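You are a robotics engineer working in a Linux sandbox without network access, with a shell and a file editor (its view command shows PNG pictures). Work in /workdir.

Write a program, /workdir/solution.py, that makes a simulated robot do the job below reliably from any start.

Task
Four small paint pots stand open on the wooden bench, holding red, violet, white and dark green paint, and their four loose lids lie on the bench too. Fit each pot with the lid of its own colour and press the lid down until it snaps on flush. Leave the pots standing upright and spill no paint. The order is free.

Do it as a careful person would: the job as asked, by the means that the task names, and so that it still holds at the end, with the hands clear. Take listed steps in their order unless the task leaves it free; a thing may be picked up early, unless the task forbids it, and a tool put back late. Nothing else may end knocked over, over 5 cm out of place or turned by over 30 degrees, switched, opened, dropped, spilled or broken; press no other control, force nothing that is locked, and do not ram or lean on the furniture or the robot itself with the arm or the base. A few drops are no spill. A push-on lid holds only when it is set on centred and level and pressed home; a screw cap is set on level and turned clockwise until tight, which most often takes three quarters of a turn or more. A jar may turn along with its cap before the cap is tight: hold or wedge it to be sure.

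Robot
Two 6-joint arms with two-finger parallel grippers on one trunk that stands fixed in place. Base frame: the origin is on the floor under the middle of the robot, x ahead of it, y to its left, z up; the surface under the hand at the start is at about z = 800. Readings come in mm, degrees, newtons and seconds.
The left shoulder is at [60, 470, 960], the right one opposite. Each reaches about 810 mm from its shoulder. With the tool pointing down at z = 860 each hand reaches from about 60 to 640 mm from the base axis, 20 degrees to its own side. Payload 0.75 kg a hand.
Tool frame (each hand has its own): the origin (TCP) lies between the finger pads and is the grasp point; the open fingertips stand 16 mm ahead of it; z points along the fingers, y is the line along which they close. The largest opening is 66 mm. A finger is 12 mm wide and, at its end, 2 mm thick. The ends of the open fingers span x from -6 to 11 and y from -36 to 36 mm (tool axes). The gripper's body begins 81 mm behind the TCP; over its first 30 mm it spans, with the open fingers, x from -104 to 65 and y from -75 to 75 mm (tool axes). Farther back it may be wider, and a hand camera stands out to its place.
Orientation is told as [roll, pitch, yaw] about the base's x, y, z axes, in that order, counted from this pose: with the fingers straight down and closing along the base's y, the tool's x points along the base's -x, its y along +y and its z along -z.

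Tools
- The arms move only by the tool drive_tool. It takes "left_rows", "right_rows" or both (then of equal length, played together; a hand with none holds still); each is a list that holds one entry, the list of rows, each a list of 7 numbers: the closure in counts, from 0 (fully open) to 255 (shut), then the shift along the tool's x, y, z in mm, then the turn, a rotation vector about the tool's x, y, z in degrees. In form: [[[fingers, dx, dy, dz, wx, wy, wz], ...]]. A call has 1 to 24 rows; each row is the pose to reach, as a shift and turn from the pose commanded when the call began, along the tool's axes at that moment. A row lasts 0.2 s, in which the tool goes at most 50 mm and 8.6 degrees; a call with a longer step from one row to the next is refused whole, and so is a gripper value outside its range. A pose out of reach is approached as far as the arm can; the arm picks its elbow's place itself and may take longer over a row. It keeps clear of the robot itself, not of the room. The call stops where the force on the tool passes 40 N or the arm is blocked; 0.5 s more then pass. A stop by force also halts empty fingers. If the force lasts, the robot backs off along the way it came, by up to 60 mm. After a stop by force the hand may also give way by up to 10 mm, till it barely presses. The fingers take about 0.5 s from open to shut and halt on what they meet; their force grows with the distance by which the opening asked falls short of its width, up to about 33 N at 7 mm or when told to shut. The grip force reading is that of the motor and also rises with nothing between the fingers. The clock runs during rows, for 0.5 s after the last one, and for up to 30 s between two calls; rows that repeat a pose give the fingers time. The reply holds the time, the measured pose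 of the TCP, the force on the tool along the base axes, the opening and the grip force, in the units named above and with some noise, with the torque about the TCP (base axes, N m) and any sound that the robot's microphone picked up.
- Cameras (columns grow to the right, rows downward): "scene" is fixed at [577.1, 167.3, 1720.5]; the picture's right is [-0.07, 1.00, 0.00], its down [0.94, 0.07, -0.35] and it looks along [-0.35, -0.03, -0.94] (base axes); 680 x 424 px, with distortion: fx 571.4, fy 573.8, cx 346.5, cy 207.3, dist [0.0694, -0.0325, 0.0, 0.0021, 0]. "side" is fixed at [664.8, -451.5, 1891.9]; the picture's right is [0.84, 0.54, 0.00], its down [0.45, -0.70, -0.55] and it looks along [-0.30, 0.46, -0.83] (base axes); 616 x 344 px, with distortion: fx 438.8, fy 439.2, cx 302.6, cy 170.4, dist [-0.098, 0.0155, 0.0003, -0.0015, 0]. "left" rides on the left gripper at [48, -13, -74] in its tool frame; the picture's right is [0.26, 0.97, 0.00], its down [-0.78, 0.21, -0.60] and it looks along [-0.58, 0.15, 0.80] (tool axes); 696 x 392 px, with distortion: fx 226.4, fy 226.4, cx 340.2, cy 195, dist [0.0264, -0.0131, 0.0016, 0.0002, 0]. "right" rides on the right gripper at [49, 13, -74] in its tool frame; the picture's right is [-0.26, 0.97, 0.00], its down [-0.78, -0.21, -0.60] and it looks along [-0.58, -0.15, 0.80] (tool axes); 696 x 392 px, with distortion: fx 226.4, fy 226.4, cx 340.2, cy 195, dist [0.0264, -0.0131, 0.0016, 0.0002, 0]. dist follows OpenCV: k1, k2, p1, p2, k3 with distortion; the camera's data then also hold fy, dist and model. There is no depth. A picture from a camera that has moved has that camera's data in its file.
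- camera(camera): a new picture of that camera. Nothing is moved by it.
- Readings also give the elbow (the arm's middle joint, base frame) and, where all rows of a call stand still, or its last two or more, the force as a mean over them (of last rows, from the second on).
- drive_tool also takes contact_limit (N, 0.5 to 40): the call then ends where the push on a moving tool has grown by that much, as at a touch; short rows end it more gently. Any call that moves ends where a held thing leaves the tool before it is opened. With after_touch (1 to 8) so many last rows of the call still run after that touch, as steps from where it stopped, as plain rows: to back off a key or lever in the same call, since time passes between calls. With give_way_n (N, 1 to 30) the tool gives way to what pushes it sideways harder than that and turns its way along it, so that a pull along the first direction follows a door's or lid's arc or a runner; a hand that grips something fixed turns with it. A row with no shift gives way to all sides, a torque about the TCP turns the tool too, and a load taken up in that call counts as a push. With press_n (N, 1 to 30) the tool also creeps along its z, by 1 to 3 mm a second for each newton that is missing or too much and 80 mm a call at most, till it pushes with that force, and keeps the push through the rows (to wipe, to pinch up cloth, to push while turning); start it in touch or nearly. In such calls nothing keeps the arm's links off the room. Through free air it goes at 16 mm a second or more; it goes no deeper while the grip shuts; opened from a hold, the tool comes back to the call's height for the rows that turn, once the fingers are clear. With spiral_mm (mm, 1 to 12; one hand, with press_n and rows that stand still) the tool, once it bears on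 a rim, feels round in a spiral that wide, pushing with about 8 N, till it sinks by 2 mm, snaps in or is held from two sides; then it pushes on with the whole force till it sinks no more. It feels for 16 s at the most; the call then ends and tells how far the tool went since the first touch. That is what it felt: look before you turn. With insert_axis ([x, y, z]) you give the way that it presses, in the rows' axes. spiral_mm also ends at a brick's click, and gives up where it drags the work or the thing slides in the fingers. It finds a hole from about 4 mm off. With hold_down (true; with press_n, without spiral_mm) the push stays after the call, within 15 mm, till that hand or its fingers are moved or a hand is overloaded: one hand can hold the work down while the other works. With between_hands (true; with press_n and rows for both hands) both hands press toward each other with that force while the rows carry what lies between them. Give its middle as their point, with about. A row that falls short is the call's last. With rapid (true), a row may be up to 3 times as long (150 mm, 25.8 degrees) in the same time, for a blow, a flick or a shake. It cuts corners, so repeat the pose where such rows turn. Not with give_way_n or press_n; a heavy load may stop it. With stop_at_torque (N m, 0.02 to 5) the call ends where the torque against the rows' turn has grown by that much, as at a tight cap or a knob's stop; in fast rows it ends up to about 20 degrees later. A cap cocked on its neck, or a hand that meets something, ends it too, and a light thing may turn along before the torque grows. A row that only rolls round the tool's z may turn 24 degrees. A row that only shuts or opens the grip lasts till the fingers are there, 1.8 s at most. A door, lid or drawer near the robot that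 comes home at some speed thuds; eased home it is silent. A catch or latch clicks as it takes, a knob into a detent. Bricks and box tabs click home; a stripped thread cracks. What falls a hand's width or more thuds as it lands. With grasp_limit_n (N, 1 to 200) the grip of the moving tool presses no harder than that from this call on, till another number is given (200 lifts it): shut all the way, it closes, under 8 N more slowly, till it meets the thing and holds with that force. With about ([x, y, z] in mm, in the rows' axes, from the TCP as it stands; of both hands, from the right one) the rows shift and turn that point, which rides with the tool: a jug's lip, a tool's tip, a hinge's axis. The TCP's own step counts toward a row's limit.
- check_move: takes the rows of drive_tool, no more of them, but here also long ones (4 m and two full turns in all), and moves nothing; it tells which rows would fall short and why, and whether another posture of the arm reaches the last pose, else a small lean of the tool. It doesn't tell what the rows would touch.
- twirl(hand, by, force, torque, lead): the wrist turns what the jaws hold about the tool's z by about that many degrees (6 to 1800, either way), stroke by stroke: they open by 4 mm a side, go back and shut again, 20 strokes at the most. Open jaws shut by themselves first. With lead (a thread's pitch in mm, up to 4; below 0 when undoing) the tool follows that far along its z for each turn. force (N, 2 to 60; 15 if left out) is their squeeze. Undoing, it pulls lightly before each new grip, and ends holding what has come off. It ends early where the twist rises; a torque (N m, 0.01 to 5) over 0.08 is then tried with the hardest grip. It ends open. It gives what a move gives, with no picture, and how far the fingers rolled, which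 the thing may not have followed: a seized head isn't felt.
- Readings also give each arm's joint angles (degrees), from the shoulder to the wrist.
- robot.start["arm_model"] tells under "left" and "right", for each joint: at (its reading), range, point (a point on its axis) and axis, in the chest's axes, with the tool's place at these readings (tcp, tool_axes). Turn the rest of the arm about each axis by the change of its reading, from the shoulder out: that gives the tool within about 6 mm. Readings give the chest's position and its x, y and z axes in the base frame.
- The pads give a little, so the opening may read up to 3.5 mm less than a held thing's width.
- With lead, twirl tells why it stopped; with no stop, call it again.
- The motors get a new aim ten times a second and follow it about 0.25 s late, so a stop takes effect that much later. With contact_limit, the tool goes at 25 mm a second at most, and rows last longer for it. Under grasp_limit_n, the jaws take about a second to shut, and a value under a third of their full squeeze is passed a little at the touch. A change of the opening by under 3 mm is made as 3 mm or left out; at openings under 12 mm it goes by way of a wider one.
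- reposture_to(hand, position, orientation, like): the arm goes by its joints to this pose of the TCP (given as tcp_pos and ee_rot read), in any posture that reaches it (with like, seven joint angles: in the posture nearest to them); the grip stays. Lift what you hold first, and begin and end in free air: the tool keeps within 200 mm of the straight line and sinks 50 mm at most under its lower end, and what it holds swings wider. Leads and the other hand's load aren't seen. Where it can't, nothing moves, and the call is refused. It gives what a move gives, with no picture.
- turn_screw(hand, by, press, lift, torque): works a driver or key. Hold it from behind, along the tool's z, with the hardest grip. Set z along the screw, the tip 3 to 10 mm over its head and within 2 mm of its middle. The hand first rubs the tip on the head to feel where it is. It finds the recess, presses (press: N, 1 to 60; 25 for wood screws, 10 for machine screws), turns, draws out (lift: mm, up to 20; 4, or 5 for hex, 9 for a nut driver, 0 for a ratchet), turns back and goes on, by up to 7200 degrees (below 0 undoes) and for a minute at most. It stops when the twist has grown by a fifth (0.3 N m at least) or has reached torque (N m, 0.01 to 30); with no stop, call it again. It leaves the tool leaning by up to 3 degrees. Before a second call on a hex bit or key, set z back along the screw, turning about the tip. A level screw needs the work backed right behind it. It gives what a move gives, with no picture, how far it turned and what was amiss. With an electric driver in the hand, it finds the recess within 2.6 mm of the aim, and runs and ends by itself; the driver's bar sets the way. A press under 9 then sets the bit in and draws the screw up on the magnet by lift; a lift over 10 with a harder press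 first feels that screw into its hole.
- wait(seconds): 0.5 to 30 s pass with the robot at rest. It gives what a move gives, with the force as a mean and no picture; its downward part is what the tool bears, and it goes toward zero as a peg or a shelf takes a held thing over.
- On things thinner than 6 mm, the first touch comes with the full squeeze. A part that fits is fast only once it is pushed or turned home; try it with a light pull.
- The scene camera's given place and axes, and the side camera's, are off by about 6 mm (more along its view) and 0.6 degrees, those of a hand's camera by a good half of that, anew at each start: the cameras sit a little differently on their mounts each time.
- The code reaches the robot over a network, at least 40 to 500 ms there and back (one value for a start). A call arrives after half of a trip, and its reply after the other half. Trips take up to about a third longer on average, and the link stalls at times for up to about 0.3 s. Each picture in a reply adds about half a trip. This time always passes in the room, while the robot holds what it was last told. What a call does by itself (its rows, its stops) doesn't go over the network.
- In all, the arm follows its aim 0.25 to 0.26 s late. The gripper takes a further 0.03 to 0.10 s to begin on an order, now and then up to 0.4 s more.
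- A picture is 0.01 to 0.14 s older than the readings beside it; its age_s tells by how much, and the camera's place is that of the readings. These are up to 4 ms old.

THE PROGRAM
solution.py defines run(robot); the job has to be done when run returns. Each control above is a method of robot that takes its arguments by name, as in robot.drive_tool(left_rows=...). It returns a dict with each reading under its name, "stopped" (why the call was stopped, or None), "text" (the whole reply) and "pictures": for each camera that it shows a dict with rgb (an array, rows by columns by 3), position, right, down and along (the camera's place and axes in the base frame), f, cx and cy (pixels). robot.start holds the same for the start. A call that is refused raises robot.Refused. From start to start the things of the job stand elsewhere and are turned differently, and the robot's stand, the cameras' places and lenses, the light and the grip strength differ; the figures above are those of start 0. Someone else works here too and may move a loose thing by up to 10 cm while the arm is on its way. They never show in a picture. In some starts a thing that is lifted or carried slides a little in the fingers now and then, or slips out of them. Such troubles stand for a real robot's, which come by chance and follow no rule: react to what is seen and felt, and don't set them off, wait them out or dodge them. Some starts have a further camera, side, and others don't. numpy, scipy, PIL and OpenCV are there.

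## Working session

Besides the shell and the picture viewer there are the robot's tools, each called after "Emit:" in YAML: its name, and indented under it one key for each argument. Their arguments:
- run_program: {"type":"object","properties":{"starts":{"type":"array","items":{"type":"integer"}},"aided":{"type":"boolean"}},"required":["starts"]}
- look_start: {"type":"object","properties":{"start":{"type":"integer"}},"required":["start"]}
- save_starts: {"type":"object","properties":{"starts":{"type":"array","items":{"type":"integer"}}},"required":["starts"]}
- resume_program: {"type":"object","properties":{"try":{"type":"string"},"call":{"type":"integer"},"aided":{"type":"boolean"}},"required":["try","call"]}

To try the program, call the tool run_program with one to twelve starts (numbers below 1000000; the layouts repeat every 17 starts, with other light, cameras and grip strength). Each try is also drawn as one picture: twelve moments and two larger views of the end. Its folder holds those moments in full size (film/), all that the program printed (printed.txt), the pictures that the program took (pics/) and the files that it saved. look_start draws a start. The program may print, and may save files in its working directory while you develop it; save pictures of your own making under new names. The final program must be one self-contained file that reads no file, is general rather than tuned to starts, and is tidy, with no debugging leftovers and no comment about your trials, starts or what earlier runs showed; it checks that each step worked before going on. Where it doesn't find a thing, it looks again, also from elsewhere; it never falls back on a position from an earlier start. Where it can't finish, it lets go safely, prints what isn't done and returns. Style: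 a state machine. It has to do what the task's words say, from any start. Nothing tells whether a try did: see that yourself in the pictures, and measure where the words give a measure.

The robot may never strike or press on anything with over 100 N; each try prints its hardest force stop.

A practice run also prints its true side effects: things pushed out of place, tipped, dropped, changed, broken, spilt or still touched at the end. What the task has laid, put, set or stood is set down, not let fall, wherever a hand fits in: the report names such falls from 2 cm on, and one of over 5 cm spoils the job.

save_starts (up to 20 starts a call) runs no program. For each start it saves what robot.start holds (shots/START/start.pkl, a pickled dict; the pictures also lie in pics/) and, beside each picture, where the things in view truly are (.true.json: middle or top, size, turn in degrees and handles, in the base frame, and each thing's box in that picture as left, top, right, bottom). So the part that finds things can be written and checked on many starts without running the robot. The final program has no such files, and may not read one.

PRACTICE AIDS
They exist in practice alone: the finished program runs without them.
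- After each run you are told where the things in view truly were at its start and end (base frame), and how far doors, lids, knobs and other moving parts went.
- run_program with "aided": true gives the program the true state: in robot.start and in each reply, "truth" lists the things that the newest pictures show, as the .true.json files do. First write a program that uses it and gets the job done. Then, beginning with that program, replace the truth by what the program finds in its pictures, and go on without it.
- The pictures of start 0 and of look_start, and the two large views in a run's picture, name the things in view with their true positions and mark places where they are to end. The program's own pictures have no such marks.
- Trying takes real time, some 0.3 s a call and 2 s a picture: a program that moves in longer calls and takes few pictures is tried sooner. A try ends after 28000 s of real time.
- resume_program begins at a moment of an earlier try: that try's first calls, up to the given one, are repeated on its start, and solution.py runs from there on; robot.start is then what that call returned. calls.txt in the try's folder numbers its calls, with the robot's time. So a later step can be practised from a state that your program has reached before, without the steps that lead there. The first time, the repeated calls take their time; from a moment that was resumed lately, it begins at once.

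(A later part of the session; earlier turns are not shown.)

```bash
cd /workdir; cat src/c_see.py
```

```text
# ---------------------------------------------------------------- outlines

def find_edges(view, points, reach, contrast):
    """The strongest edge within reach of each point of a closed outline: its pixel, the normal and a weight."""
    pixels = view.project(points)
    along = np.roll(pixels, -1, 0) - np.roll(pixels, 1, 0)
    normals = along[:, ::-1] * [1, -1] / (np.linalg.norm(along, axis=1, keepdims=True) + 1e-9)
    steps = np.arange(-reach - 2, reach + 2.1, 0.25)
    grid = pixels[:, None] + steps[:, None] * normals[:, None]
    profiles = ndimage.gaussian_filter1d(sample(view.rgb.astype(np.float32), grid) @ contrast, 1.0, axis=0, mode="wrap")
    slopes = np.linalg.norm(ndimage.gaussian_filter1d(profiles, 2.5, axis=1, order=1, mode="nearest"), axis=2) * 4
    peaks = (slopes >= np.roll(slopes, 1, 1)) & (slopes > np.roll(slopes, -1, 1)) & (np.abs(steps) <= reach)
    best = np.argmax(peaks * slopes * np.exp(-0.5 * (steps / reach) ** 2), 1).clip(1, len(steps) - 2)
    before, top, after = (slopes[np.arange(len(points)), best + k] for k in (-1, 0, 1))
    offsets = steps[best] + 0.125 * (after - before) / np.maximum(2 * top - before - after, 1e-6)
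    seen = peaks.any(1) & (sample(view.free, grid).min(1) > 0)
    return pixels + np.where(seen, offsets, 0)[:, None] * normals, normals, seen * top / np.hypot(top, 6.0)


def fit_outline(views, radius, start, spread, contrast=np.eye(3), reaches=(6, 3, 2, 2)):
    """Pose of a rounded square whose outline meets the edges in the views, and the share that does in each."""
    rim = outline(radius, 160)[0]
    values = np.zeros(6)
    for reach in reaches:
        edges = [find_edges(view, carry(nudged(start, values), rim), reach, contrast) for view in views]

        def gaps(values):
            points = carry(nudged(start, values), rim)
            return np.array([((view.project(points) - pixels) * normals).sum(1) for view, (pixels, normals, _) in zip(views, edges)])

        weights = np.array([weight for *_, weight in edges])
        values = robust_fit(lambda v: gaps(v).ravel(), values, spread, reach / 5, 3, weights.ravel() ** 2 / 4)
    return nudged(start, values), ((np.abs(gaps(values)) < 1.0) * weights).mean(1)


# ---------------------------------------------------------------- finding things

@dataclass(frozen=True)
class Shape:
    """The top outline of a kind of thing."""
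    name: str
    radius: float
    height: float
    shade: float  # how much of its contrast in brightness counts, beside that in colour

    @property
    def contrast(self):
        return np.eye(3) - (1 - self.shade) / 3


LOOSE_LID = Shape("lid", LID_RADIUS, BENCH_Z + LID_HEIGHT, 1.0)
OPEN_POT = Shape("pot", POT_RADIUS, BENCH_Z + POT_HEIGHT, 0.15)
LIDDED_POT = Shape("lidded pot", LID_RADIUS, BENCH_Z + POT_HEIGHT + LID_HEIGHT - LID_OVERLAP, 1.0)

# Tints (log of red and of blue over green), counted from the tint of the bench.
TINTS = {"red": (0.95, 0.2), "violet": (-0.11, 0.68), "white": (-0.28, 0.24), "dark green": (-0.9, 0.07)}
WOOD_TINT = 0.2  # bare wood stays within this

# How far a fit may shift and turn a thing that stands on the bench, and one that may lie on something else.
LEVEL = [9, 9, 0.2, 0.01, 0.01, 9]
ASKEW = [9, 9, 4, 6, 6, 9]


@dataclass
class Sighting:
    shape: Shape
    colour: str  # None for a tint that is none of the paints
    place: np.ndarray
    score: float


def level_grid(area, height, step=1.0):
    x, y = np.meshgrid(np.arange(area[0], area[1], step), np.arange(area[2], area[3], step), indexing="ij")
    return np.stack([x, y, np.full(x.shape, height)], -1)


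def edge_map(views, grid):
    """Edge directions (as complex numbers of twice the angle) on a level grid, and how well it is seen."""
    edges, cover = np.zeros(grid.shape[:2], complex), np.zeros(grid.shape[:2])
    for view in views:
        pixels = view.project(grid)
        flat = cv2.GaussianBlur(sample(view.rgb.astype(np.float32), pixels), (0, 0), 0.9)
        along_x, along_y = np.gradient(flat, axis=(0, 1))
        sight = view.pose[:3, 3] - grid
        sharpness = np.minimum(view.focus[0] * sight[..., 2] / (sight ** 2).sum(-1), 1.0) ** 2
        weight = cv2.erode(sample(view.free, pixels), np.ones((7, 7), np.uint8)) * sharpness
        edges += weight * ((along_x + 1j * along_y) ** 2).sum(-1) / ((along_x ** 2 + along_y ** 2).sum(-1) + 30)
        cover += weight
    return edges / (cover + 0.15), cover


def outline_peaks(views, shape, area):
    """Poses at which the views show the outline of a shape, the clearest first, each with its score."""
    margin = 34
    grid = level_grid(np.add(area, [-margin, margin, -margin, margin]), shape.height)
    edges = edge_map(views, grid)[0]
    parts = edges.real.astype(np.float32), edges.imag.astype(np.float32)
    rim, normals = outline(shape.radius, 360)
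    yaws, scores = np.arange(-45, 45, 7.5), []
    for yaw in yaws:
        x, y, _ = np.rint(rim @ turn(0, 0, yaw).T).astype(int).T + margin
        template = np.zeros((2 * margin + 1,) * 2, complex)
        np.add.at(template, (x, y), ((normals[:, 0] + 1j * normals[:, 1]) * np.exp(1j * np.radians(yaw))) ** 2 / len(rim))
        scores.append(sum(cv2.filter2D(part, -1, kernel.astype(np.float32)) for part, kernel in zip(parts, (template.real, template.imag))))
    inner = np.s_[margin:-margin, margin:-margin]
    best, turns = np.max(scores, 0)[inner], np.argmax(scores, 0)[inner]
    peaks = np.argwhere((best == ndimage.maximum_filter(best, 41)) & (best > 0.42))
    found = [(flat_pose(*grid[inner][i, j], yaws[turns[i, j]]), best[i, j]) for i, j in peaks]
    return sorted(found, key=lambda peak: -peak[1])


def tint(colour):
    logs = np.log(colour + 8.0)
    return logs[..., [0, 2]] - logs[..., [1]]


def colours_at(view, points):
    pixels = view.project(points.reshape(1, -1, 3))
    return sample(view.rgb, pixels)[sample(view.free, pixels) > 0].astype(float)


def bench_colour(view):
    wood = colours_at(view, level_grid((300, 530, -400, 500), BENCH_Z, 8.0))
    return np.median(wood, 0) if len(wood) > 20 else None


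def tint_of(views, place):
    """Tint within an outline, counted from the bench's; darker pixels are preferred, as they do not glare."""
    inside = carry(place, level_grid((-14, 15, -14, 15), 0.0, 2.0))
    tints = []
    for view in views:
        seen, wood = colours_at(view, inside), bench_colour(view)
        if len(seen) > 80 and wood is not None:
            tints.append(tint(np.percentile(seen, 35, 0)) - tint(wood))
    return np.median(tints, 0) if tints else np.zeros(2)


def find_things(views, area):
    """The lids and pots that the views show in an area."""
    peaks = [(shape, place, score) for shape in (OPEN_POT, LIDDED_POT, LOOSE_LID) for place, score in outline_peaks(views, shape, area)]
    # The paint in a pot can pass for a lid on the bench, so pots go first.
    peaks.sort(key=lambda peak: -peak[2] - 0.2 * (peak[0] is not LOOSE_LID))
    found = []
    for shape, place, score in peaks:
        seen = tint_of(views, place)
        if np.linalg.norm(seen) > WOOD_TINT and all(distance(place, other.place) > 42 for other in found):
            colour = min(TINTS, key=lambda name: np.linalg.norm(seen - TINTS[name]))
            found.append(Sighting(shape, colour if np.linalg.norm(seen - TINTS[colour]) < np.linalg.norm(seen) else None, place, score))
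    return found


def around(place, reach):
    x, y = np.rint(place[:2, 3])
    return x - reach, x + reach, y - reach, y + reach


def in_sight(view, place, radius):
    """The share of an outline that lies in a view and is not hidden by the hand."""
    return sample(view.free, view.project(carry(place, outline(radius + 3, 32)[0]))[None]).mean()


def measure(views, shape, place, spread=LEVEL, least_sight=0.5):
    """Exact pose of a thing near a guess, or None unless every view that should show it does."""
    views = [view for view in views if in_sight(view, place, shape.radius) > least_sight]
    if not views:
        return None
    place, shares = fit_outline(views, shape.radius, place, spread, shape.contrast)
    agreed = all(share > 0.42 * in_sight(view, place, shape.radius) for view, share in zip(views, shares))
    return place if agreed else None


class LidFace:
    """The pattern on a lid's top, by which the lid is followed between the fingers in any light."""

    STEP, LEAST_LIKENESS = 0.6, 0.33

    def __init__(self, view, place):
        self.grid = self.level(LID_RADIUS + 1, LID_RADIUS + 1)
        pattern, seen = self.pattern(view, place, self.grid)
        self.inside = seen & ((np.abs(self.grid / (LID_RADIUS - 1.8)) ** SQUARENESS).sum(-1) < 1)
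        self.known = pattern * self.inside[..., None]

    def level(self, reach_x, reach_y):
        x, y = (self.STEP * (np.rint(reach / self.STEP) + 0.5) for reach in (reach_x, reach_y))
        return level_grid((-x + self.STEP / 2, x, -y + self.STEP / 2, y), 0.0, self.STEP)

    @staticmethod
    def pattern(view, place, grid):
        """Slopes of brightness in the plane of a lid, strong ones all alike, and where that plane is seen."""
        pixels = view.project(carry(place, grid))
        slopes = np.stack(np.gradient(cv2.GaussianBlur(np.log(sample(view.grey, pixels) + 8), (0, 0), 1.0)), -1)
        seen = sample(view.free, pixels) > 0
        return slopes / np.sqrt((slopes ** 2).sum(-1, keepdims=True) + 0.04 ** 2) * seen[..., None], seen

    def search(self, view, planes, reach_x, reach_y):
        """The best match within some reach of any of the given poses, in their planes."""
        wide = self.level(LID_RADIUS + 1 + reach_x, LID_RADIUS + 1 + reach_y)
        middle = (np.array(wide.shape[:2]) - self.grid.shape[:2]) / 2
        matches = []
        for plane in planes:
            scores = cv2.matchTemplate(self.pattern(view, plane, wide)[0], self.known, cv2.TM_CCORR)
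            shift = (np.unravel_index(scores.argmax(), scores.shape) - middle) * self.STEP
            matches.append((scores.max(), nudged(plane, [*shift, 0, 0, 0, 0])))
        return max(matches, key=lambda match: match[0])[1]

    def fit(self, view, guess):
        """Exact pose of the pattern near a guess, and how alike it is there (1 at most)."""
        def found(values):
            return self.pattern(view, nudged(guess, values), self.grid)[0][self.inside].ravel()

        known = self.known[self.inside]
        weights = np.repeat((known ** 2).sum(1), 2) / 30
        values = robust_fit(lambda v: found(v) - known.ravel(), np.zeros(6), [3, 3, 3, 2, 5, 5], 0.3, 9, weights, step=0.25)
        best = found(values)
        return nudged(guess, values), best @ known.ravel() / (np.linalg.norm(best) * np.linalg.norm(known) + 1e-9)

    def best_of(self, view, guesses):
        place, likeness = max((self.fit(view, guess) for guess in guesses), key=lambda match: match[1])
        return place if likeness > self.LEAST_LIKENESS else None

    def find_held(self, view, guess):
        """Pose of a lid between the fingers, where it can slide along its x and z and tip about its y; or None."""
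        planes = [nudged(guess, [0, 0, depth, 0, tip, 0]) for depth, tip in product(range(-8, 9, 2), range(-36, 37, 4))]
        return self.best_of(view, [guess, self.search(view, planes, 18, 4)])

    def find_turned(self, view, guess, reach):
        """Pose of a lid within some reach of a guess and in any of its quarter turns; or None."""
        steps = list(product(np.linspace(-reach, reach, 7) * 0.7, (-6, 0, 6)))
        return self.best_of(view, [self.search(view, [nudged(turned, [0, 0, depth, 0, 0, yaw]) for depth, yaw in steps], reach, reach)
                                   for turned in quarters(guess)])


def clutter(views, points):
    """The share of some points on the bench that is not bare wood; all of it if they are not seen."""
    shares = []
    for view in views:
        seen, wood = colours_at(view, points), bench_colour(view)
        if len(seen) > 0.7 * points[..., 0].size and wood is not None:
            shares.append(np.mean(np.linalg.norm(tint(seen) - tint(wood), axis=1) > WOOD_TINT))
    return np.median(shares) if shares else 1.0
```

```bash
cd /workdir; cat src/d_arm.py src/e_plan.py
```

```text
# ---------------------------------------------------------------- moving an arm

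CLEAR_Z = 882.0  # the lowest point of a travelling hand stays above this


class Setback(Exception):
    """A step did not go as it should; the arm is at rest."""


class Arm:
    """One arm, steered joint by joint.

    Friction keeps a joint still as long as its aim leads it by an amount within a band. To move, the aim
    leads by the band's edge; to stay, by its middle. The edges are learned from every move.
    """

    ROW_SHIFT, ROW_TURN, CALL_ROWS = 25.0, 7.0, 24
    STIFFNESS = np.array([1.5, 4.6, 4.0, 0.8, 1.0, 0.3])  # N m for each degree by which an aim leads

    def __init__(self, robot, hand):
        self.robot, self.hand = robot, hand
        self.side = 1 if hand == "left" else -1
        self.chain = Chain(robot.start, hand)
        self.calibration = Calibration(self.chain, inverse(self.chain.tool) @ View(robot.start["pictures"][hand]).pose)
        self.edges = np.array([[-0.2, -2.1, -1.2, -0.2, -0.35, -0.25], [0.2, -0.2, 0.0, 0.2, 0.4, 0.25]])
        self.closure = 0
        self.grip = None  # pose of the held lid in the tool's frame
        self.face = None  # its LidFace
        self.snapped = False
        self.at_home = False
        self.last_view = None
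        self.read(robot.start)
        self.aim = self.joints

    def read(self, reply):
        rotation = Rotation.from_euler("xyz", reply[self.hand + "_ee_rot"], degrees=True).as_matrix() @ TOOL_DOWN
        rough = np.array(reply[self.hand + "_joint angles"])[Chain.MOVING]
        self.joints = self.chain.approach(pose(reply[self.hand + "_tcp_pos"], rotation), rough)[0]
        self.opening = reply[self.hand + "_gripper_width"]
        self.force = np.array(reply[self.hand + "_contact_force"])
        self.snapped |= any("heard" in line and "snap" in line for line in reply["text"].splitlines())

    @property
    def tool(self):
        return self.calibration.tool(self.joints)

    @property
    def holds_lid(self):
        return self.closure > 0 and self.opening > 2 * LID_RADIUS - 8

    def load(self, joints):
        """How a posture scales each joint's band: the shoulder's grows with the reach."""
        tool = self.chain.forward(joints)[0]
        scale = np.ones(6)
        scale[1] = np.linalg.norm((carry(tool, np.array([0, 0, -100.0])) - self.chain.points[1])[:2]) / 420
        return scale

    def lead(self, joints, way):
        """By how much the aims have to lead for a way of -1 (down), 0 (still) or 1 (up) in each joint."""
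        low, high = self.edges * self.load(joints)
        return (low + high) / 2 + (high - low) / 2 * way

    def send(self, aims):
        """Drive through joint aims, a row for each and more where they lie far apart. False on a stop."""
        spaced = [self.aim]
        for aim in aims:
            spaced += self.rows_between(spaced[-1], aim, 45.0, 8.2)
        self.at_home = False
        for first in range(1, len(spaced), self.CALL_ROWS):
            part = spaced[first:first + self.CALL_ROWS]
            steps = inverse(self.chain.forward(self.aim)[0]) @ self.chain.forward(np.array(part))[0]
            rows = [[self.closure, *step[:3, 3].tolist(), *turn_vector(step[:3, :3]).tolist()] for step in steps]
            reply = self.robot.drive_tool(**{self.hand + "_rows": [rows]})
            self.read(reply)
            self.aim = self.joints if reply["stopped"] else part[-1]
            if self.grip is not None and not self.holds_lid:
                raise Setback("the lid has slipped out of the fingers")
            if reply["stopped"]:
                return False
        return True

    def rows_between(self, start, end, shift, angle=ROW_TURN):
        """Joint angles from one posture to another, spaced to fit into rows."""
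        tools = self.chain.forward(np.linspace(start, end, 9))[0]
        gaps = np.array([pose_gap(a, b) for a, b in zip(tools, tools[1:])])
        count = 8 * max(np.linalg.norm(gaps[:, :3], axis=1).max() / shift, np.linalg.norm(gaps[:, 3:], axis=1).max() / angle)
        return list(np.linspace(start, end, int(count) + 2)[1:])

    def follow(self, postures, shift=ROW_SHIFT, touching=False):
        """Take the joints through postures and leave them at rest. False if the robot stopped on the way."""
        path = [self.joints]
        for posture in postures:
            path += self.rows_between(path[-1], posture, shift)
        ways = [np.clip((b - a) / 0.02, -1, 1) for a, b in zip(path, path[1:])]
        aims = [joints + self.lead(joints, way) for joints, way in zip(path[1:], ways)]
        if not self.send(aims + [aims[-1]] * 2 + [path[-1] + self.lead(path[-1], 0)]):
            return False
        if touching:
            return True
        # A joint that went steadily one way at the end shows that edge of its band.
        travel = path[-1] - path[max(len(path) - 4, 0)]
        shown = (aims[-1] - self.joints) / self.load(self.joints)
        for k in np.flatnonzero((np.abs(travel) > 0.5) & (ways[-1] * np.sign(travel) == 1)):
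            edge = int(travel[k] > 0)
            self.edges[edge, k] += np.clip(0.3 * (shown[k] - self.edges[edge, k]), -0.2, 0.2)
        return True

    def move(self, postures, shift=ROW_SHIFT):
        """Follow postures through free air. Friction alone can set off a force stop, so one is not final."""
        for _ in range(3):
            if self.follow(postures, shift):
                return
            nearest = np.argmin([np.abs(posture - self.joints).max() for posture in postures])
            postures = postures[min(nearest + 1, len(postures) - 1):]
        raise Setback("the arm is blocked")

    def swung(self, joints, height):
        """Posture in which the shoulder alone has taken the tool so much higher."""
        goal = self.calibration.tool(joints)[2, 3] + height
        joints = joints.copy()
        for _ in range(3):
            joints[1] += (goal - self.calibration.tool(joints)[2, 3]) / self.chain.forward(joints)[1][2, 1]
        return joints

    def raised(self, joints, height):
        """Posture with the tool straight above its place; it tips with the shoulder, so the elbow stays bent."""
        swung = self.swung(joints, height)
        goal = pose(self.calibration.tool(joints)[:3, 3] + height * UP, self.calibration.tool(swung)[:3, :3])
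        straight = self.calibration.joints_for(goal, swung)
        return swung if straight is None else straight

    def shortfall(self, joints):
        """By how much a posture is too low to travel over the pots."""
        return max(CLEAR_Z - carry(self.calibration.tool(joints), HAND_POINTS)[:, 2].min(), 0.0)

    def rise(self):
        height = self.shortfall(self.joints)
        if height > 8:
            self.move([self.raised(self.joints, height * part) for part in (0.1, 0.3, 0.6, 1.0)], 15)

    def travel(self, goal):
        """Go up, across and straight down to a posture."""
        self.rise()
        height = self.shortfall(goal)
        above = self.raised(goal, height)
        self.move([self.swung(joints, self.shortfall(joints)) for joints in np.linspace(self.joints, above, 7)[1:]])
        if height > 1:
            self.move([self.raised(goal, height * part) for part in (0.6, 0.3, 0.0)], 12)

    def settle(self, posture):
        """Go slowly to a posture that lies a little beyond a touch."""
        self.follow([posture], 4, touching=True)

    def bear(self, posture, force):
        """Aim at a posture and, on top, for a downward force, each joint taking its share. False on a stop."""
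        torques = -force * self.chain.forward(posture)[1][2] * 180 / np.pi / 1000
        aim = posture + self.lead(posture, np.eye(6)[1] * np.sign(torques[1])) + torques / self.STIFFNESS
        return self.send(list(np.linspace(self.aim, aim, 4)[1:]) + [aim] * 2)

    def landing(self, joints, goal):
        """Posture in which the shoulder alone has brought the held lid down to the height of a goal."""
        for _ in range(2):
            joints = self.swung(joints, goal[2, 3] - (self.calibration.tool(joints) @ self.grip)[2, 3])
        return joints

    def line_up(self, goal):
        """Trim the wrist, which has the least friction, until the held lid will land on a goal just below it."""
        def error(joints):
            return pose_gap(goal, self.calibration.tool(self.landing(joints, goal)) @ self.grip)[[0, 1, 5]]

        for attempt in range(8):
            start, miss = self.joints, error(self.joints)
            if np.hypot(*miss[:2]) < 0.3 + 0.04 * attempt and abs(miss[2]) < 1.2:
                return
            slopes = np.transpose([error(start + 0.1 * step) - miss for step in np.eye(6)[3:]]) / 0.1
            trim = np.r_[0, 0, 0, -np.linalg.solve(slopes, miss)]
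            trim[np.abs(trim) < [0, 0, 0, 0.05, 0.05, 0.6]] = 0
            gap = (self.calibration.tool(start + trim) @ self.grip)[2, 3] - goal[2, 3]
            self.follow([start + trim if 3.5 < gap < 11 else self.swung(start + trim, 7 - gap)], 2)

    def relax(self):
        """Stop pushing."""
        self.send([self.joints + self.lead(self.joints, 0)] * 2)

    def set_fingers(self, closure):
        self.closure = closure
        self.send([self.aim] * 3)

    def let_go(self):
        self.grip = None
        self.set_fingers(0)

    def home(self):
        """Go to the waiting pose beside the work, where the commanded pose becomes exactly known."""
        self.rise()
        position = [250.0, self.side * 420.0, 1060.0]
        self.aim = self.chain.approach(pose(position, TOOL_DOWN), [15.0, -10, 100, 0, 90, 15])[0]
        self.read(self.robot.reposture_to(hand=self.hand, position=position, orientation=[0.0, 0.0, 0.0],
                                          like=np.insert(self.aim, 2, 0.0).tolist()))
        self.at_home = True

    def joints_for(self, tool, guess=None):
        """Posture for a pose of the tool, within the joints' ranges; or None."""
        if guess is None:
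            bearing = np.degrees(np.arctan2(*(tool[:2, 3] - self.chain.points[1, :2])[::-1]))
            guess = [-self.side * bearing, 25, 65, 0, 75, (self.side * (azimuth_of(tool) - bearing) + 180) % 360 - 180]
        joints = self.calibration.joints_for(tool, guess)
        low, high = self.chain.limits
        return joints if joints is not None and np.all((joints > low + 8) & (joints < high - 8)) else None

    def mask_hand(self, view, grip=None):
        """Mark what the fingers hide in a view, and what a lid with that pose in the tool's frame hides."""
        solids = [finger_points(side, self.opening) for side in (1, -1)]
        if grip is not None:
            rim = outline(LID_RADIUS + 1, 24)[0]
            solids.append(carry(grip, np.r_[rim, rim - LID_HEIGHT * UP]))
        view.free = 1 - view.hidden_by([carry(inverse(self.calibration.seat()), solid) for solid in solids], 4)

    def look(self):
        """A picture from the hand. If it holds a lid, the lid is found anew between the fingers."""
        view = View(self.robot.camera(camera=self.hand)["pictures"][self.hand])
        view.joints = self.chain.approach(view.pose @ inverse(self.calibration.read_seat), self.joints)[0]
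        tool = self.calibration.tool(view.joints)
        view.pose = tool @ self.calibration.seat()
        self.mask_hand(view)
        if self.grip is not None:
            lid = self.face.find_held(view, tool @ self.grip)
            if lid is None:
                raise Setback("the lid is not seen between the fingers")
            self.grip = inverse(tool) @ lid
            self.mask_hand(view, self.grip)
        self.last_view = view
        return view


# ---------------------------------------------------------------- planning

LEANS = (0, 8, 16, 24, 30, 36, 42, -12, -24, -34)

# x, y, z, azimuth, lean and bank of the left hand's survey poses; the right hand's are their mirror images.
SURVEY = ((380, 230, 1030, 0, 0, 0), (420, 310, 980, 0, 18, 0), (410, 260, 980, 25, 0, 0), (420, 230, 980, 0, 0, 15),
          (380, 180, 960, 0, -8, 0), (400, 170, 980, 10, 5, -15), (440, 140, 990, -10, 15, 0), (380, 120, 990, -45, 0, 0),
          (470, 80, 960, -40, 25, 0), (430, 220, 970, -105, 0, 0))
SECOND_SURVEY = ((320, 90, 1010, -20, 0, 0), (310, 330, 1010, 0, -10, 0), (450, 460, 1030, 0, 0, 0), (520, 300, 1000, 20, 10, 0),
                 (490, 170, 980, -60, 15, 0), (420, 30, 980, -50, 22, 0), (380, 160, 1000, 70, 0, 0))


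def survey_postures(arm, poses):
    tools = [pose((x, arm.side * y, z), attitude(arm.side * azimuth, lean) @ turn(arm.side * bank, 0, 0))
             for x, y, z, azimuth, lean, bank in poses]
    return [joints for joints in map(arm.joints_for, tools) if joints is not None and joints[2] > 35]


def planned_grip(lean):
    """Pose of a lid in the tool's frame when leaning fingers take it with their lowest corners on the bench."""
    contact = np.array([1 + lean / 12, 0, TIP_Z - LID_HEIGHT / 2 + abs(lean) / 20])
    rotation = attitude(0, lean)
    return inverse(pose(-LID_HEIGHT / 2 * UP - rotation @ contact, rotation))


def clearance(tool, pots):
    """Least gap between the gripper and the pots."""
    points = carry(tool, HAND_POINTS)
    gaps = [np.maximum(np.linalg.norm(points[:, :2] - pot[:2, 3], axis=1) - LID_RADIUS - 2, points[:, 2] - LIDDED_POT.height).min()
            for pot in pots]
    return min(gaps, default=np.inf)


@dataclass
class Station:
    """A posture that brings a held lid to a pose, and how awkward it is."""
    joints: np.ndarray
    lid: np.ndarray
    cost: float


def best_station(arm, grip, place, pots, side_cost=lambda lid: 0.0):
    """The easiest of the four ways in which a hand can bring a lid to a place; or None."""
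    stations = []
    for lid in quarters(place):
        tool = lid @ inverse(grip)
        joints = arm.joints_for(tool)
        gap = clearance(tool, pots)
        if joints is not None and joints[2] > 15 and gap > 4:
            strain = np.maximum([(60 - joints[2]) / 12, abs(joints[3]) / 40, (abs(joints[5]) - 60) / 80, (20 - gap) / 8], 0)
            stations.append(Station(joints, lid, (strain ** 2).sum() + side_cost(lid)))
    return min(stations, key=lambda station: station.cost, default=None)


def tip_spots(lid):
    """The places beside a lid where the open fingertips come down."""
    return carry(lid, np.concatenate([level_grid((-10, 11, side * 34 - 5, side * 34 + 6), -4.0, 1.5) for side in (1, -1)]))


def levelled(place):
    return flat_pose(*place[:3, 3], yaw_of(place))


def on_top(pot):
    """Pose of a lid that closes a pot."""
    return flat_pose(*pot[:2, 3], LIDDED_POT.height, yaw_of(pot))


def lookouts(arm, joints, place, shape):
    """Postures above a working posture that show a thing well: from one side, from the other and from the middle."""
    working = arm.calibration.tool(joints)
    frame = turn(0, 0, azimuth_of(working))
    trial = copy(arm.last_view)
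    arm.mask_hand(trial, arm.grip)
    least_bend = min(joints[2] - 4, 43)
    postures = []
    for offsets in ((45, 65, 85), (-45, -65, -85), (-20, 0, 20)):
        options = []
        for sideways, ahead, height, tip in product(offsets, (-70, -45, -20, 0, 20), (0, 30, 60), (-8, 0, 10, 20)):
            position = np.r_[place[:2, 3], CLEAR_Z + 30 + height] + frame @ [ahead, sideways, 0]
            tool = pose(position, working[:3, :3] @ turn(0, tip, 0))
            trial.pose = tool @ arm.calibration.seat()
            sight = trial.pose[:3, 3] - place[:3, 3]
            options.append((in_sight(trial, place, shape.radius + 1) ** 4 * sight[2] / np.linalg.norm(sight) ** 1.5, tool))
        for _, tool in sorted(options, key=lambda option: -option[0]):
            posture = arm.joints_for(tool)
            if posture is not None and posture[2] > least_bend and abs(posture[5] - joints[5]) < 90:
                postures.append(posture)
                break
    return postures or [arm.raised(joints, arm.shortfall(joints) + 20)]
```

```bash
cd /workdir; cat src/f_job.py; cat dev/wrap.py; cat dev/mk.sh; cat dev/lib.py
```

```text
# ---------------------------------------------------------------- the job

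SHUT = 255


class Job:
    """The state machine. Each state is a method that does one step, checks it and returns the next state."""

    PICKS, LANDINGS, SEARCHES, SETBACKS = 5, 12, 6, 16
    PRESS_FORCES = (8, 14, 20, 26, 32, 38, 44)

    def __init__(self, robot):
        self.robot = robot
        self.arms = [Arm(robot, hand) for hand in HANDS]
        self.things = {}  # (shape, colour): last known pose
        self.views = {}  # hand: pictures of its last survey
        self.done = set()
        self.count = Counter()
        self.colour = self.lean = self.station = None

    def run(self):
        state = self.prepare
        while state:
            try:
                state = state()
            except (Setback, self.robot.Refused) as reason:
                print(f"{state.__name__}: {reason}")
                state = self.recover if self.allows("setback", self.SETBACKS) else self.give_up

    def allows(self, what, limit):
        self.count[what] += 1
        return self.count[what] <= limit

    # ---- what is known about the bench

    def pots(self, but=None):
        return [place for (shape, colour), place in self.things.items() if shape is not LOOSE_LID and colour != but]

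    def note(self, found):
        for (shape, colour), (place, _) in found.items():
            self.things[shape, colour] = place
            for other in (LOOSE_LID, OPEN_POT) if shape is LIDDED_POT else (LIDDED_POT,):
                self.things.pop((other, colour), None)

    def use(self, arm):
        for other in self.arms:
            if other is not arm and not other.at_home:
                other.home()
        self.arm = arm

    def tour(self, postures):
        views = []
        for posture in postures:
            self.arm.travel(posture)
            views.append(self.arm.look())
        return views

    def note_surveys(self):
        found = {}
        for views in self.views.values():
            for key, (place, score) in find_things(views, BENCH_AREA).items():
                if key not in found or score > found[key][1]:
                    found[key] = place, score
        self.note(dict(sorted(found.items(), key=lambda item: item[1][1])))

    def inspect(self, shape, joints, count=3):
        """Look at a thing from above a working posture. Gives its exact pose, or None if it is not where it was."""
        key = shape, self.colour
        expected = self.things[key]
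        views = self.tour(lookouts(self.arm, joints, expected, shape)[-count:])
        self.arm.calibration.improve(views)
        del self.things[key]
        self.note(find_things(views, around(expected, 140)))
        if key not in self.things or distance(self.things[key], expected) > 20:
            return None
        place = measure(views, shape, self.things[key])
        if place is not None:
            self.things[key] = place
        return place

    # ---- states

    def prepare(self):
        """Survey the bench with each hand; the same pictures show how that hand truly stands."""
        for arm in self.arms:
            arm.home()
        for arm in self.arms:
            self.use(arm)
            for poses in (SURVEY, SECOND_SURVEY):
                for view in self.tour(survey_postures(arm, poses)):
                    arm.calibration.add(view)
                if arm.calibration.solve():
                    self.views[arm.hand] = list(arm.calibration.views)
                    break
        self.note_surveys()
        return self.choose

    def choose(self):
        """Take the next colour, with the hand and the lean that suit both its lid and its pot."""
        left = [colour for colour in COLOURS if colour not in self.done and self.count["pick", colour] < self.PICKS]
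        if not left:
            return self.finish
        plans = [(cost + 2 * (arm is not self.arm) + 3 * self.count["pick", colour], colour, arm, lean, station)
                 for colour in left for cost, arm, lean, station in self.plans(colour)]
        if not plans:
            return self.search
        _, self.colour, arm, self.lean, self.station = min(plans, key=lambda plan: plan[0])
        self.use(arm)
        return self.find_lid

    def plans(self, colour):
        lid, pot = self.things.get((LOOSE_LID, colour)), self.things.get((OPEN_POT, colour))
        for arm, lean in product(self.arms, LEANS):
            if lid is not None and pot is not None and arm.hand in self.views:
                pick = self.pick_station(arm, lean, lid)
                place = pick and best_station(arm, planned_grip(lean), on_top(pot), self.pots(but=colour))
                if place:
                    yield pick.cost + place.cost + abs(lean) / 20 + 1.5 * (lean < 0), arm, lean, pick

    def pick_station(self, arm, lean, lid):
        return best_station(arm, planned_grip(lean), lid, self.pots(), lambda turned: 12 * clutter(self.views[arm.hand], turned))

    def search(self):
        """Look over the whole bench again, every other time from other places."""
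        if not self.allows("search", self.SEARCHES):
            return self.finish
        for arm in self.arms:
            if arm.hand in self.views:
                self.use(arm)
                self.views[arm.hand] = self.tour(survey_postures(arm, SURVEY[::2] if self.count["search"] % 2 else SECOND_SURVEY))
        self.note_surveys()
        return self.choose

    def find_lid(self):
        lid = self.inspect(LOOSE_LID, self.station.joints, 2)
        self.station = None if lid is None else self.pick_station(self.arm, self.lean, lid)
        if self.station is None:
            raise Setback(f"the {self.colour} lid is not where it was, or is hemmed in")
        return self.grasp

    def grasp(self):
        """Take the lid by two sides, with the fingertips just on the bench."""
        arm, station = self.arm, self.station
        self.count["pick", self.colour] += 1
        arm.travel(arm.raised(station.joints, 22))
        view = arm.look()
        lid = measure([view], LOOSE_LID, station.lid)
        joints = None if lid is None else arm.joints_for(lid @ inverse(planned_grip(self.lean)))
        if joints is None:
            raise Setback(f"the {self.colour} lid is not under the hand")
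        arm.move([arm.raised(joints, 8)], 6)
        arm.settle(arm.raised(joints, -2))
        arm.set_fingers(SHUT)
        if abs(arm.opening - 2 * LID_RADIUS + 1) > 3:
            raise Setback(f"the fingers did not close on the {self.colour} lid")
        arm.grip, arm.face = planned_grip(self.lean), LidFace(view, lid)
        self.lid_spot, self.pick = self.things.pop((LOOSE_LID, self.colour)), joints
        arm.look()
        arm.rise()
        return self.find_pot

    def place_station(self):
        pot = self.things.get((OPEN_POT, self.colour))
        return None if pot is None else best_station(self.arm, self.arm.grip, on_top(pot), self.pots(but=self.colour))

    def find_pot(self):
        """Measure the pot with the lid in hand, from postures close to the one that will set it on."""
        for _ in range(3):
            station = self.place_station()
            if station is not None and self.inspect(OPEN_POT, station.joints) is not None:
                self.station = self.place_station()
                if self.station is not None:
                    return self.set_on
        raise Setback(f"the {self.colour} pot is not where it was, or is out of reach")

    def set_on(self):
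        """Line the lid up just over the rim and lower it lightly; it has to sink over the rim all round."""
        arm, goal = self.arm, self.station.lid
        if not self.allows(("landing", self.colour), self.LANDINGS):
            self.count["pick", self.colour] = self.PICKS
            raise Setback(f"the {self.colour} lid does not go on")
        for height in (22, 11):
            joints = arm.joints_for(goal @ inverse(arm.grip))
            if joints is None:
                raise Setback(f"the {self.colour} lid has slid too far")
            if height == 22:
                arm.travel(arm.swung(joints, height))
                arm.look()
            else:
                arm.move([arm.swung(joints, height)], 5)
        arm.line_up(goal)
        arm.snapped = False
        arm.settle(arm.landing(arm.joints, shifted(goal, -3 * UP)))
        arm.look()
        lid = arm.tool @ arm.grip
        if arm.snapped or -1.5 < lid[2, 3] - goal[2, 3] < 2.0 and tilt_of(lid) < 2.5:
            return self.press
        arm.move([arm.raised(arm.joints, 14)], 5)
        return self.set_on if self.count["landing", self.colour] % 2 else self.find_pot

    def press(self):
        arm = self.arm
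        posture, height = arm.joints, arm.tool[2, 3]
        for force in self.PRESS_FORCES:
            if arm.snapped or not arm.bear(posture, force) or arm.tool[2, 3] < height - 7:
                break
        arm.relax()
        if arm.snapped:
            return self.release
        arm.move([arm.raised(arm.joints, 14)], 5)
        return self.find_pot

    def release(self):
        self.arm.set_fingers(0)
        self.arm.grip = None
        self.arm.rise()
        self.note({(LIDDED_POT, self.colour): (self.station.lid, 1.0)})
        return self.check

    def check(self):
        if self.inspect(LIDDED_POT, self.station.joints, 2) is None:
            raise Setback(f"the {self.colour} lid is not seen on its pot")
        self.done.add(self.colour)
        print(f"The {self.colour} pot is closed.")
        return self.choose

    def recover(self):
        """Set down what is held and get clear."""
        arm = self.arm
        if arm.grip is not None and arm.holds_lid:
            arm.travel(arm.raised(self.pick, 15))
            arm.settle(self.pick)
            self.things[LOOSE_LID, self.colour] = self.lid_spot
        arm.grip = None
        arm.set_fingers(0)
        arm.rise()
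        return self.choose

    def give_up(self):
        return None

    def finish(self):
        for arm in self.arms:
            if not arm.at_home:
                arm.home()
        for colour in COLOURS:
            if colour not in self.done:
                print(f"Not done: the {colour} pot is not closed.")
        return None


def run(robot):
    Job(robot).run()


# ======== development wrapper
import pickle, sys, time, traceback
np.set_printoptions(precision=2, suppress=True, linewidth=220)
LOG = []; TRUTH = {}; JOB = [None]
class Spy:
    def __init__(s, r): s.r = r; s.start = r.start; s.Refused = r.Refused; s.n = 0; s.take(r.start)
    def take(s, rep):
        for t in rep.get('truth') or []: TRUTH[t['name']] = t
    def __getattr__(s, name):
        f = getattr(s.r, name)
        def g(**k):
            rep = f(**k); s.n += 1; s.take(rep); s.last = rep
            if rep.get('stopped'): print('      STOP', s.n, rep['stopped'])
            for l in rep['text'].splitlines():
                if 'heard' in l: print('      ', l)
            return rep
        return g
def truth(c):
    l, p = TRUTH.get(c + ' pot lid'), TRUTH.get(c + ' paint pot')
    return '' if not (l and p) else f"T lid-pot {np.array(l['centre'][:2]) - p['centre'][:2]} z {l['centre'][2]} tilt {l.get('tilt')} dyaw {square_angle(l['yaw'] - p['yaw'])} pot {p['centre']} {p.get('tilt')}"
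def trace(cls, name, before=None, after=None):
    f = getattr(cls, name)
    def g(self, *a, **k):
        m = before and before(self, *a)
        r = f(self, *a, **k)
        after and after(self, r, m, *a)
        return r
    g.__name__ = name; setattr(cls, name, g)
def lidstate(a):
    j = JOB[0]
    if a.grip is None or j.station is None: return ''
    g = pose_gap(j.station.lid, a.tool @ a.grip); d = pose_gap(planned_grip(j.lean), a.grip)
    return f'lid-goal {g} grip {d}'
for n in [n for n in vars(Job) if n in 'prepare choose search find_lid grasp find_pot set_on press release check recover put_down tamp finish'.split()]:
    trace(Job, n, before=lambda j, n=n: print(f'[{j.robot.n}] {n}', j.colour, j.arm.hand, j.lean, '' if j.station is None else f'c{j.station.cost:.1f} q{j.station.joints.round()}'))
def on_look(a, v, m):
    j = JOB[0]; st = sys._getframe(2).f_code.co_name
    LOG.append(dict(kind='look', n=a.robot.n, hand=a.hand, state=st, colour=j.colour, view={k: x for k, x in v.__dict__.items() if k not in ('looks', 'spots')}, grip=a.grip, grip0=m, opening=a.opening, values=a.calibration.values.copy(),
                    goal=j.station and j.station.lid, truth=dict(TRUTH)))
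    if st != 'tour': print(f'    look {a.robot.n}', lidstate(a), f'w{a.opening}', LIKE, truth(j.colour) if st != 'grasp' else ''); LIKE.clear()
trace(Arm, 'look', before=lambda a: a.grip, after=on_look)
def on_bear(a, r, m, posture, force=0):
    LOG.append(dict(kind='bear', hand=a.hand, posture=posture, force=force, aim=a.aim, joints=a.joints, edges=a.edges.copy(), F=a.force, M=a.robot.last[a.hand + '_moment']))
    print(f'    bear {force} F{a.force} moved {pose_gap(a.calibration.tool(posture), a.tool)[:3]} dq {a.joints - posture}')
trace(Arm, 'bear', after=on_bear); trace(Arm, 'settle', after=on_bear)
trace(Arm, 'send', after=lambda a, r, m, *x: LOG.append(dict(kind='send', n=a.robot.n, ok=r, hand=a.hand, aim=a.aim, joints=a.joints, F=a.force, M=a.robot.last[a.hand + '_moment'], held=a.grip is not None, w=a.opening)))
def on_fit(f, r, m, *x): LIKE.append(round(float(r[1]), 2))
LIKE = []; trace(LidFace, 'fit', after=on_fit)
def on_line(a, r, m, goal):
    print(f'    line_up {a.robot.n - m} calls', pose_gap(goal, a.calibration.tool(a.landing(a.joints, goal)) @ a.grip), 'gap', ((a.tool @ a.grip) - goal)[2, 3].round(1))
trace(Arm, 'line_up', before=lambda a, g: a.robot.n, after=on_line)
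def on_inspect(j, r, m, shape, *a):
    print('    inspect', shape.name, None if r is None else (r[:3, 3], round(yaw_of(r), 1)), 'was', m[:2, 3], lidstate(j.arm)[-55:])
trace(Job, 'inspect', before=lambda j, shape, *a: j.things[shape, j.colour], after=on_inspect)
trace(Job, 'note_surveys', after=lambda j, r, m: print('    ', {f'{c[:3]} {s.name}': p[:2, 3].astype(int).tolist() for (s, c), p in j.things.items()}))
def run(robot):
    spy = Spy(robot); JOB[0] = Job(spy); t = time.time()
    try: JOB[0].run()
    except Exception: traceback.print_exc(file=sys.stdout)
    finally:
        print('calls', spy.n, 'real', round(time.time() - t), dict(JOB[0].count))
        pickle.dump(dict(start=robot.start, log=LOG), open('log2.pkl', 'wb'))
#!/bin/sh
cd /workdir; cat src/*.py "$@" > solution.py; python3 -c "import ast;ast.parse(open('solution.py').read())"
import glob,pickle,sys,time
exec(''.join(open(f).read() for f in sorted(glob.glob('/workdir/src/*.py'))))
np.set_printoptions(precision=2,suppress=True,linewidth=200)
def rpy2R(r): return Rotation.from_euler('xyz',r,degrees=True).as_matrix()@TOOL_DOWN
def mkviews(run,h):
    L=pickle.load(open(f'/workdir/runs/{run}/log.pkl','rb')); st=L['start']; ch=Chain(st,h)
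    seat=inverse(ch.tool)@View(st['pictures'][h]).pose
    cal=Calibration(ch,seat); V=[]
    for tag,c,r in L['shots']:
        if c!=h: continue
        v=View(r['pictures'][h]); v.tag=tag; v.read=r['read']; v.truth=r.get('truth')
        v.joints,v.miss=ch.approach(v.pose@inverse(seat),np.array(r['read'][h+'_joint angles'])[ch.MOVING])
        w=r['read'][h+'_gripper_width']
        v.free=1-v.hidden_by([carry(inverse(seat),finger_points(s,w)) for s in (1,-1)],8)
        V.append(v)
    return cal,V,L
def calviews(run,h,k=1):
    cal,V,L=mkviews(run,h); cal.values=pickle.load(open(f'/workdir/runs/{run}/cal.pkl','rb'))[h][k]
    for v in V:
        v.pose=cal.tool(v.joints)@cal.seat()
        v.free=1-v.hidden_by([carry(inverse(cal.seat()),finger_points(s,v.read[h+'_gripper_width'])) for s in (1,-1)],5)
    return cal,V,L
def draw(v,T,r,sc=3,n=130,col=(0,255,255)):
    c=v.project(T[:3,3]); o=np.rint(c).astype(int)-n//2
    im=cv2.warpAffine(v.rgb,np.array([[sc,0,-o[0]*sc],[0,sc,-o[1]*sc]],float),(n*sc,n*sc),flags=cv2.INTER_CUBIC)
    for p in (v.project(carry(T,outline(r,48)[0]))-o)*sc: cv2.circle(im,tuple(np.rint(p*16).astype(int)),12,col,-1,cv2.LINE_AA,4)
    return im
def grid(ims,cols,out='/tmp/c.png'):
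    ims=list(ims)+[ims[0]*0]*(-len(ims)%cols)
    cv2.imwrite(out,np.vstack([np.hstack(ims[i:i+cols]) for i in range(0,len(ims),cols)])[...,::-1])
import json,os
def mk(d): v=View.__new__(View); v.__dict__=dict(d); return v
def load2(run):
    D=pickle.load(open(f'/workdir/runs/{run}/log2.pkl','rb'))
    cams=[int(l.split()[0]) for l in open(f'/workdir/runs/{run}/calls.txt') if l.split()[-1]=='camera']
    pics=[p for p in sorted(glob.glob(f'/workdir/runs/{run}/pics/*.png'),key=lambda p:int(os.path.basename(p).split('_')[0])) if '/000_' not in p]
    D['pics']=dict(zip(cams,pics)); return D
```

```bash
cd /workdir; cat dev/t17.py dev/t15.py dev/t11.py; ls runs | tail -8; grep -n "grasp\b" runs/019_start0/printed.txt | head -20
```

```text
from lib import *
D=load2(sys.argv[1]); ims=[]
ch={h:Chain(D['start'],h) for h in HANDS}
for n in map(int,sys.argv[2:]):
    e=[e for e in D['log'] if e['kind']=='look' and e['n']==n][0]; v=mk(e['view']); h=e['hand']
    cal=Calibration(ch[h],inverse(ch[h].tool)@View(D['start']['pictures'][h]).pose); cal.values=e['values']
    P=cal.tool(v.joints)@e['grip'] if e['grip'] is not None else e['goal']
    ims.append(draw(v,P,LID_RADIUS,3,170))
grid(ims,3)
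from lib import *
import re
for run in sys.argv[1:]:
    L=open(f'/workdir/runs/{run}/printed.txt').read().splitlines(); print(run)
    for i,l in enumerate(L):
        if l.startswith('[') and ' set_on' in l: head=' '.join(l.split()[2:5])[:14]
        if 'inspect pot' in l: print('     ',re.sub(r'\s+',' ',l.replace('array','').replace('np.float64',''))[:58])
        if 'line_up' in l and 'look' in L[i+2]:
            n=lambda s:np.array([float(x) for x in s.split()])
            lu=n(re.search(r'\[(.*?)\]',l)[1]); g=n(re.search(r'lid-goal \[(.*?)\]',L[i+2])[1]); F=n(re.search(r'F\[(.*?)\]',L[i+1])[1]); dq=n(re.search(r'dq \[(.*?)\]',L[i+1])[1])
            t=re.search(r'T lid-pot (\[.*?\]) z (\S+) tilt (\S+) dyaw (\S+)',L[i+2])
            print(f'{head:15s} lu {lu[[0,1,3,4,5]].round(1)} got {g.round(1)} dq {dq[1:5]}',*t.groups())
from lib import *
st=pickle.load(open('/workdir/shots/0/start.pkl','rb'))
class R: start=st
A=[Arm(R,h) for h in HANDS]
for a in A: a.last_view=View(st['pictures'][a.hand]); print(np.array(survey_postures(a,SURVEY))[:,2],np.array(survey_postures(a,SECOND_SURVEY))[:,2])
LY=pickle.load(open('lay.pkl','rb'))
for k,l in sorted(LY.items()):
    s=f'{k:2d}'
    for c in COLOURS:
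        t=time.time()
        P={n:flat_pose(*p[:2],859.6 if 'paint' in n else 807,y) for n,(p,y) in l.items()}
        pots=[P[n] for n in P if 'paint pot' in n]; oth=[P[n] for n in P if 'paint pot' in n and c not in n]; best=None
        for a in A:
            for lean in LEANS:
                g=planned_grip(lean); p=best_station(a,g,P[c+' pot lid'],pots); q=p and best_station(a,g,on_top(P[c+' paint pot']),oth)
                if q:
                    cost=p.cost+q.cost+abs(lean)/20+1.5*(lean<0)
                    if not best or cost<best[0]: best=(cost,a,lean,p,q)
        cost,a,lean,p,q=best; a.grip=planned_grip(lean); a.opening=53; lo=lookouts(a,q.joints,P[c+' paint pot'],OPEN_POT); v=copy(a.last_view); a.mask_hand(v,a.grip); vis=[]
        for j in lo: v.pose=a.calibration.tool(j)@a.calibration.seat(); d=v.pose[:3,3]-P[c+' paint pot'][:3,3]; vis.append(f'{in_sight(v,P[c+" paint pot"],24.5)*10:.0f}/{np.degrees(np.arccos(d[2]/np.linalg.norm(d))):.0f}')
        s+=f' | {a.hand[0]} {lean} c{cost:.1f} e{p.joints[2]:.0f},{q.joints[2]:.0f} '+' '.join(vis)
    print(s,round(time.time()-t,1))
016_start0
017_start0
017_start2
018_start0
019_start0
019_start2
019_start4
019_start7
6:[48] grasp violet left 0 c0.2 q[ 34.  19. 115.  -1.  46. -53.]
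65:[170] grasp red left 0 c0.3 q[46. 30. 95. -1. 55. 50.]
76:[191] grasp white right 24 c1.4 q[ 61.  31.  98. -31.  41.  83.]
98:[225] grasp dark green right 8 c0.5 q[ 58.  51.  55.   5.  64. -33.]
```

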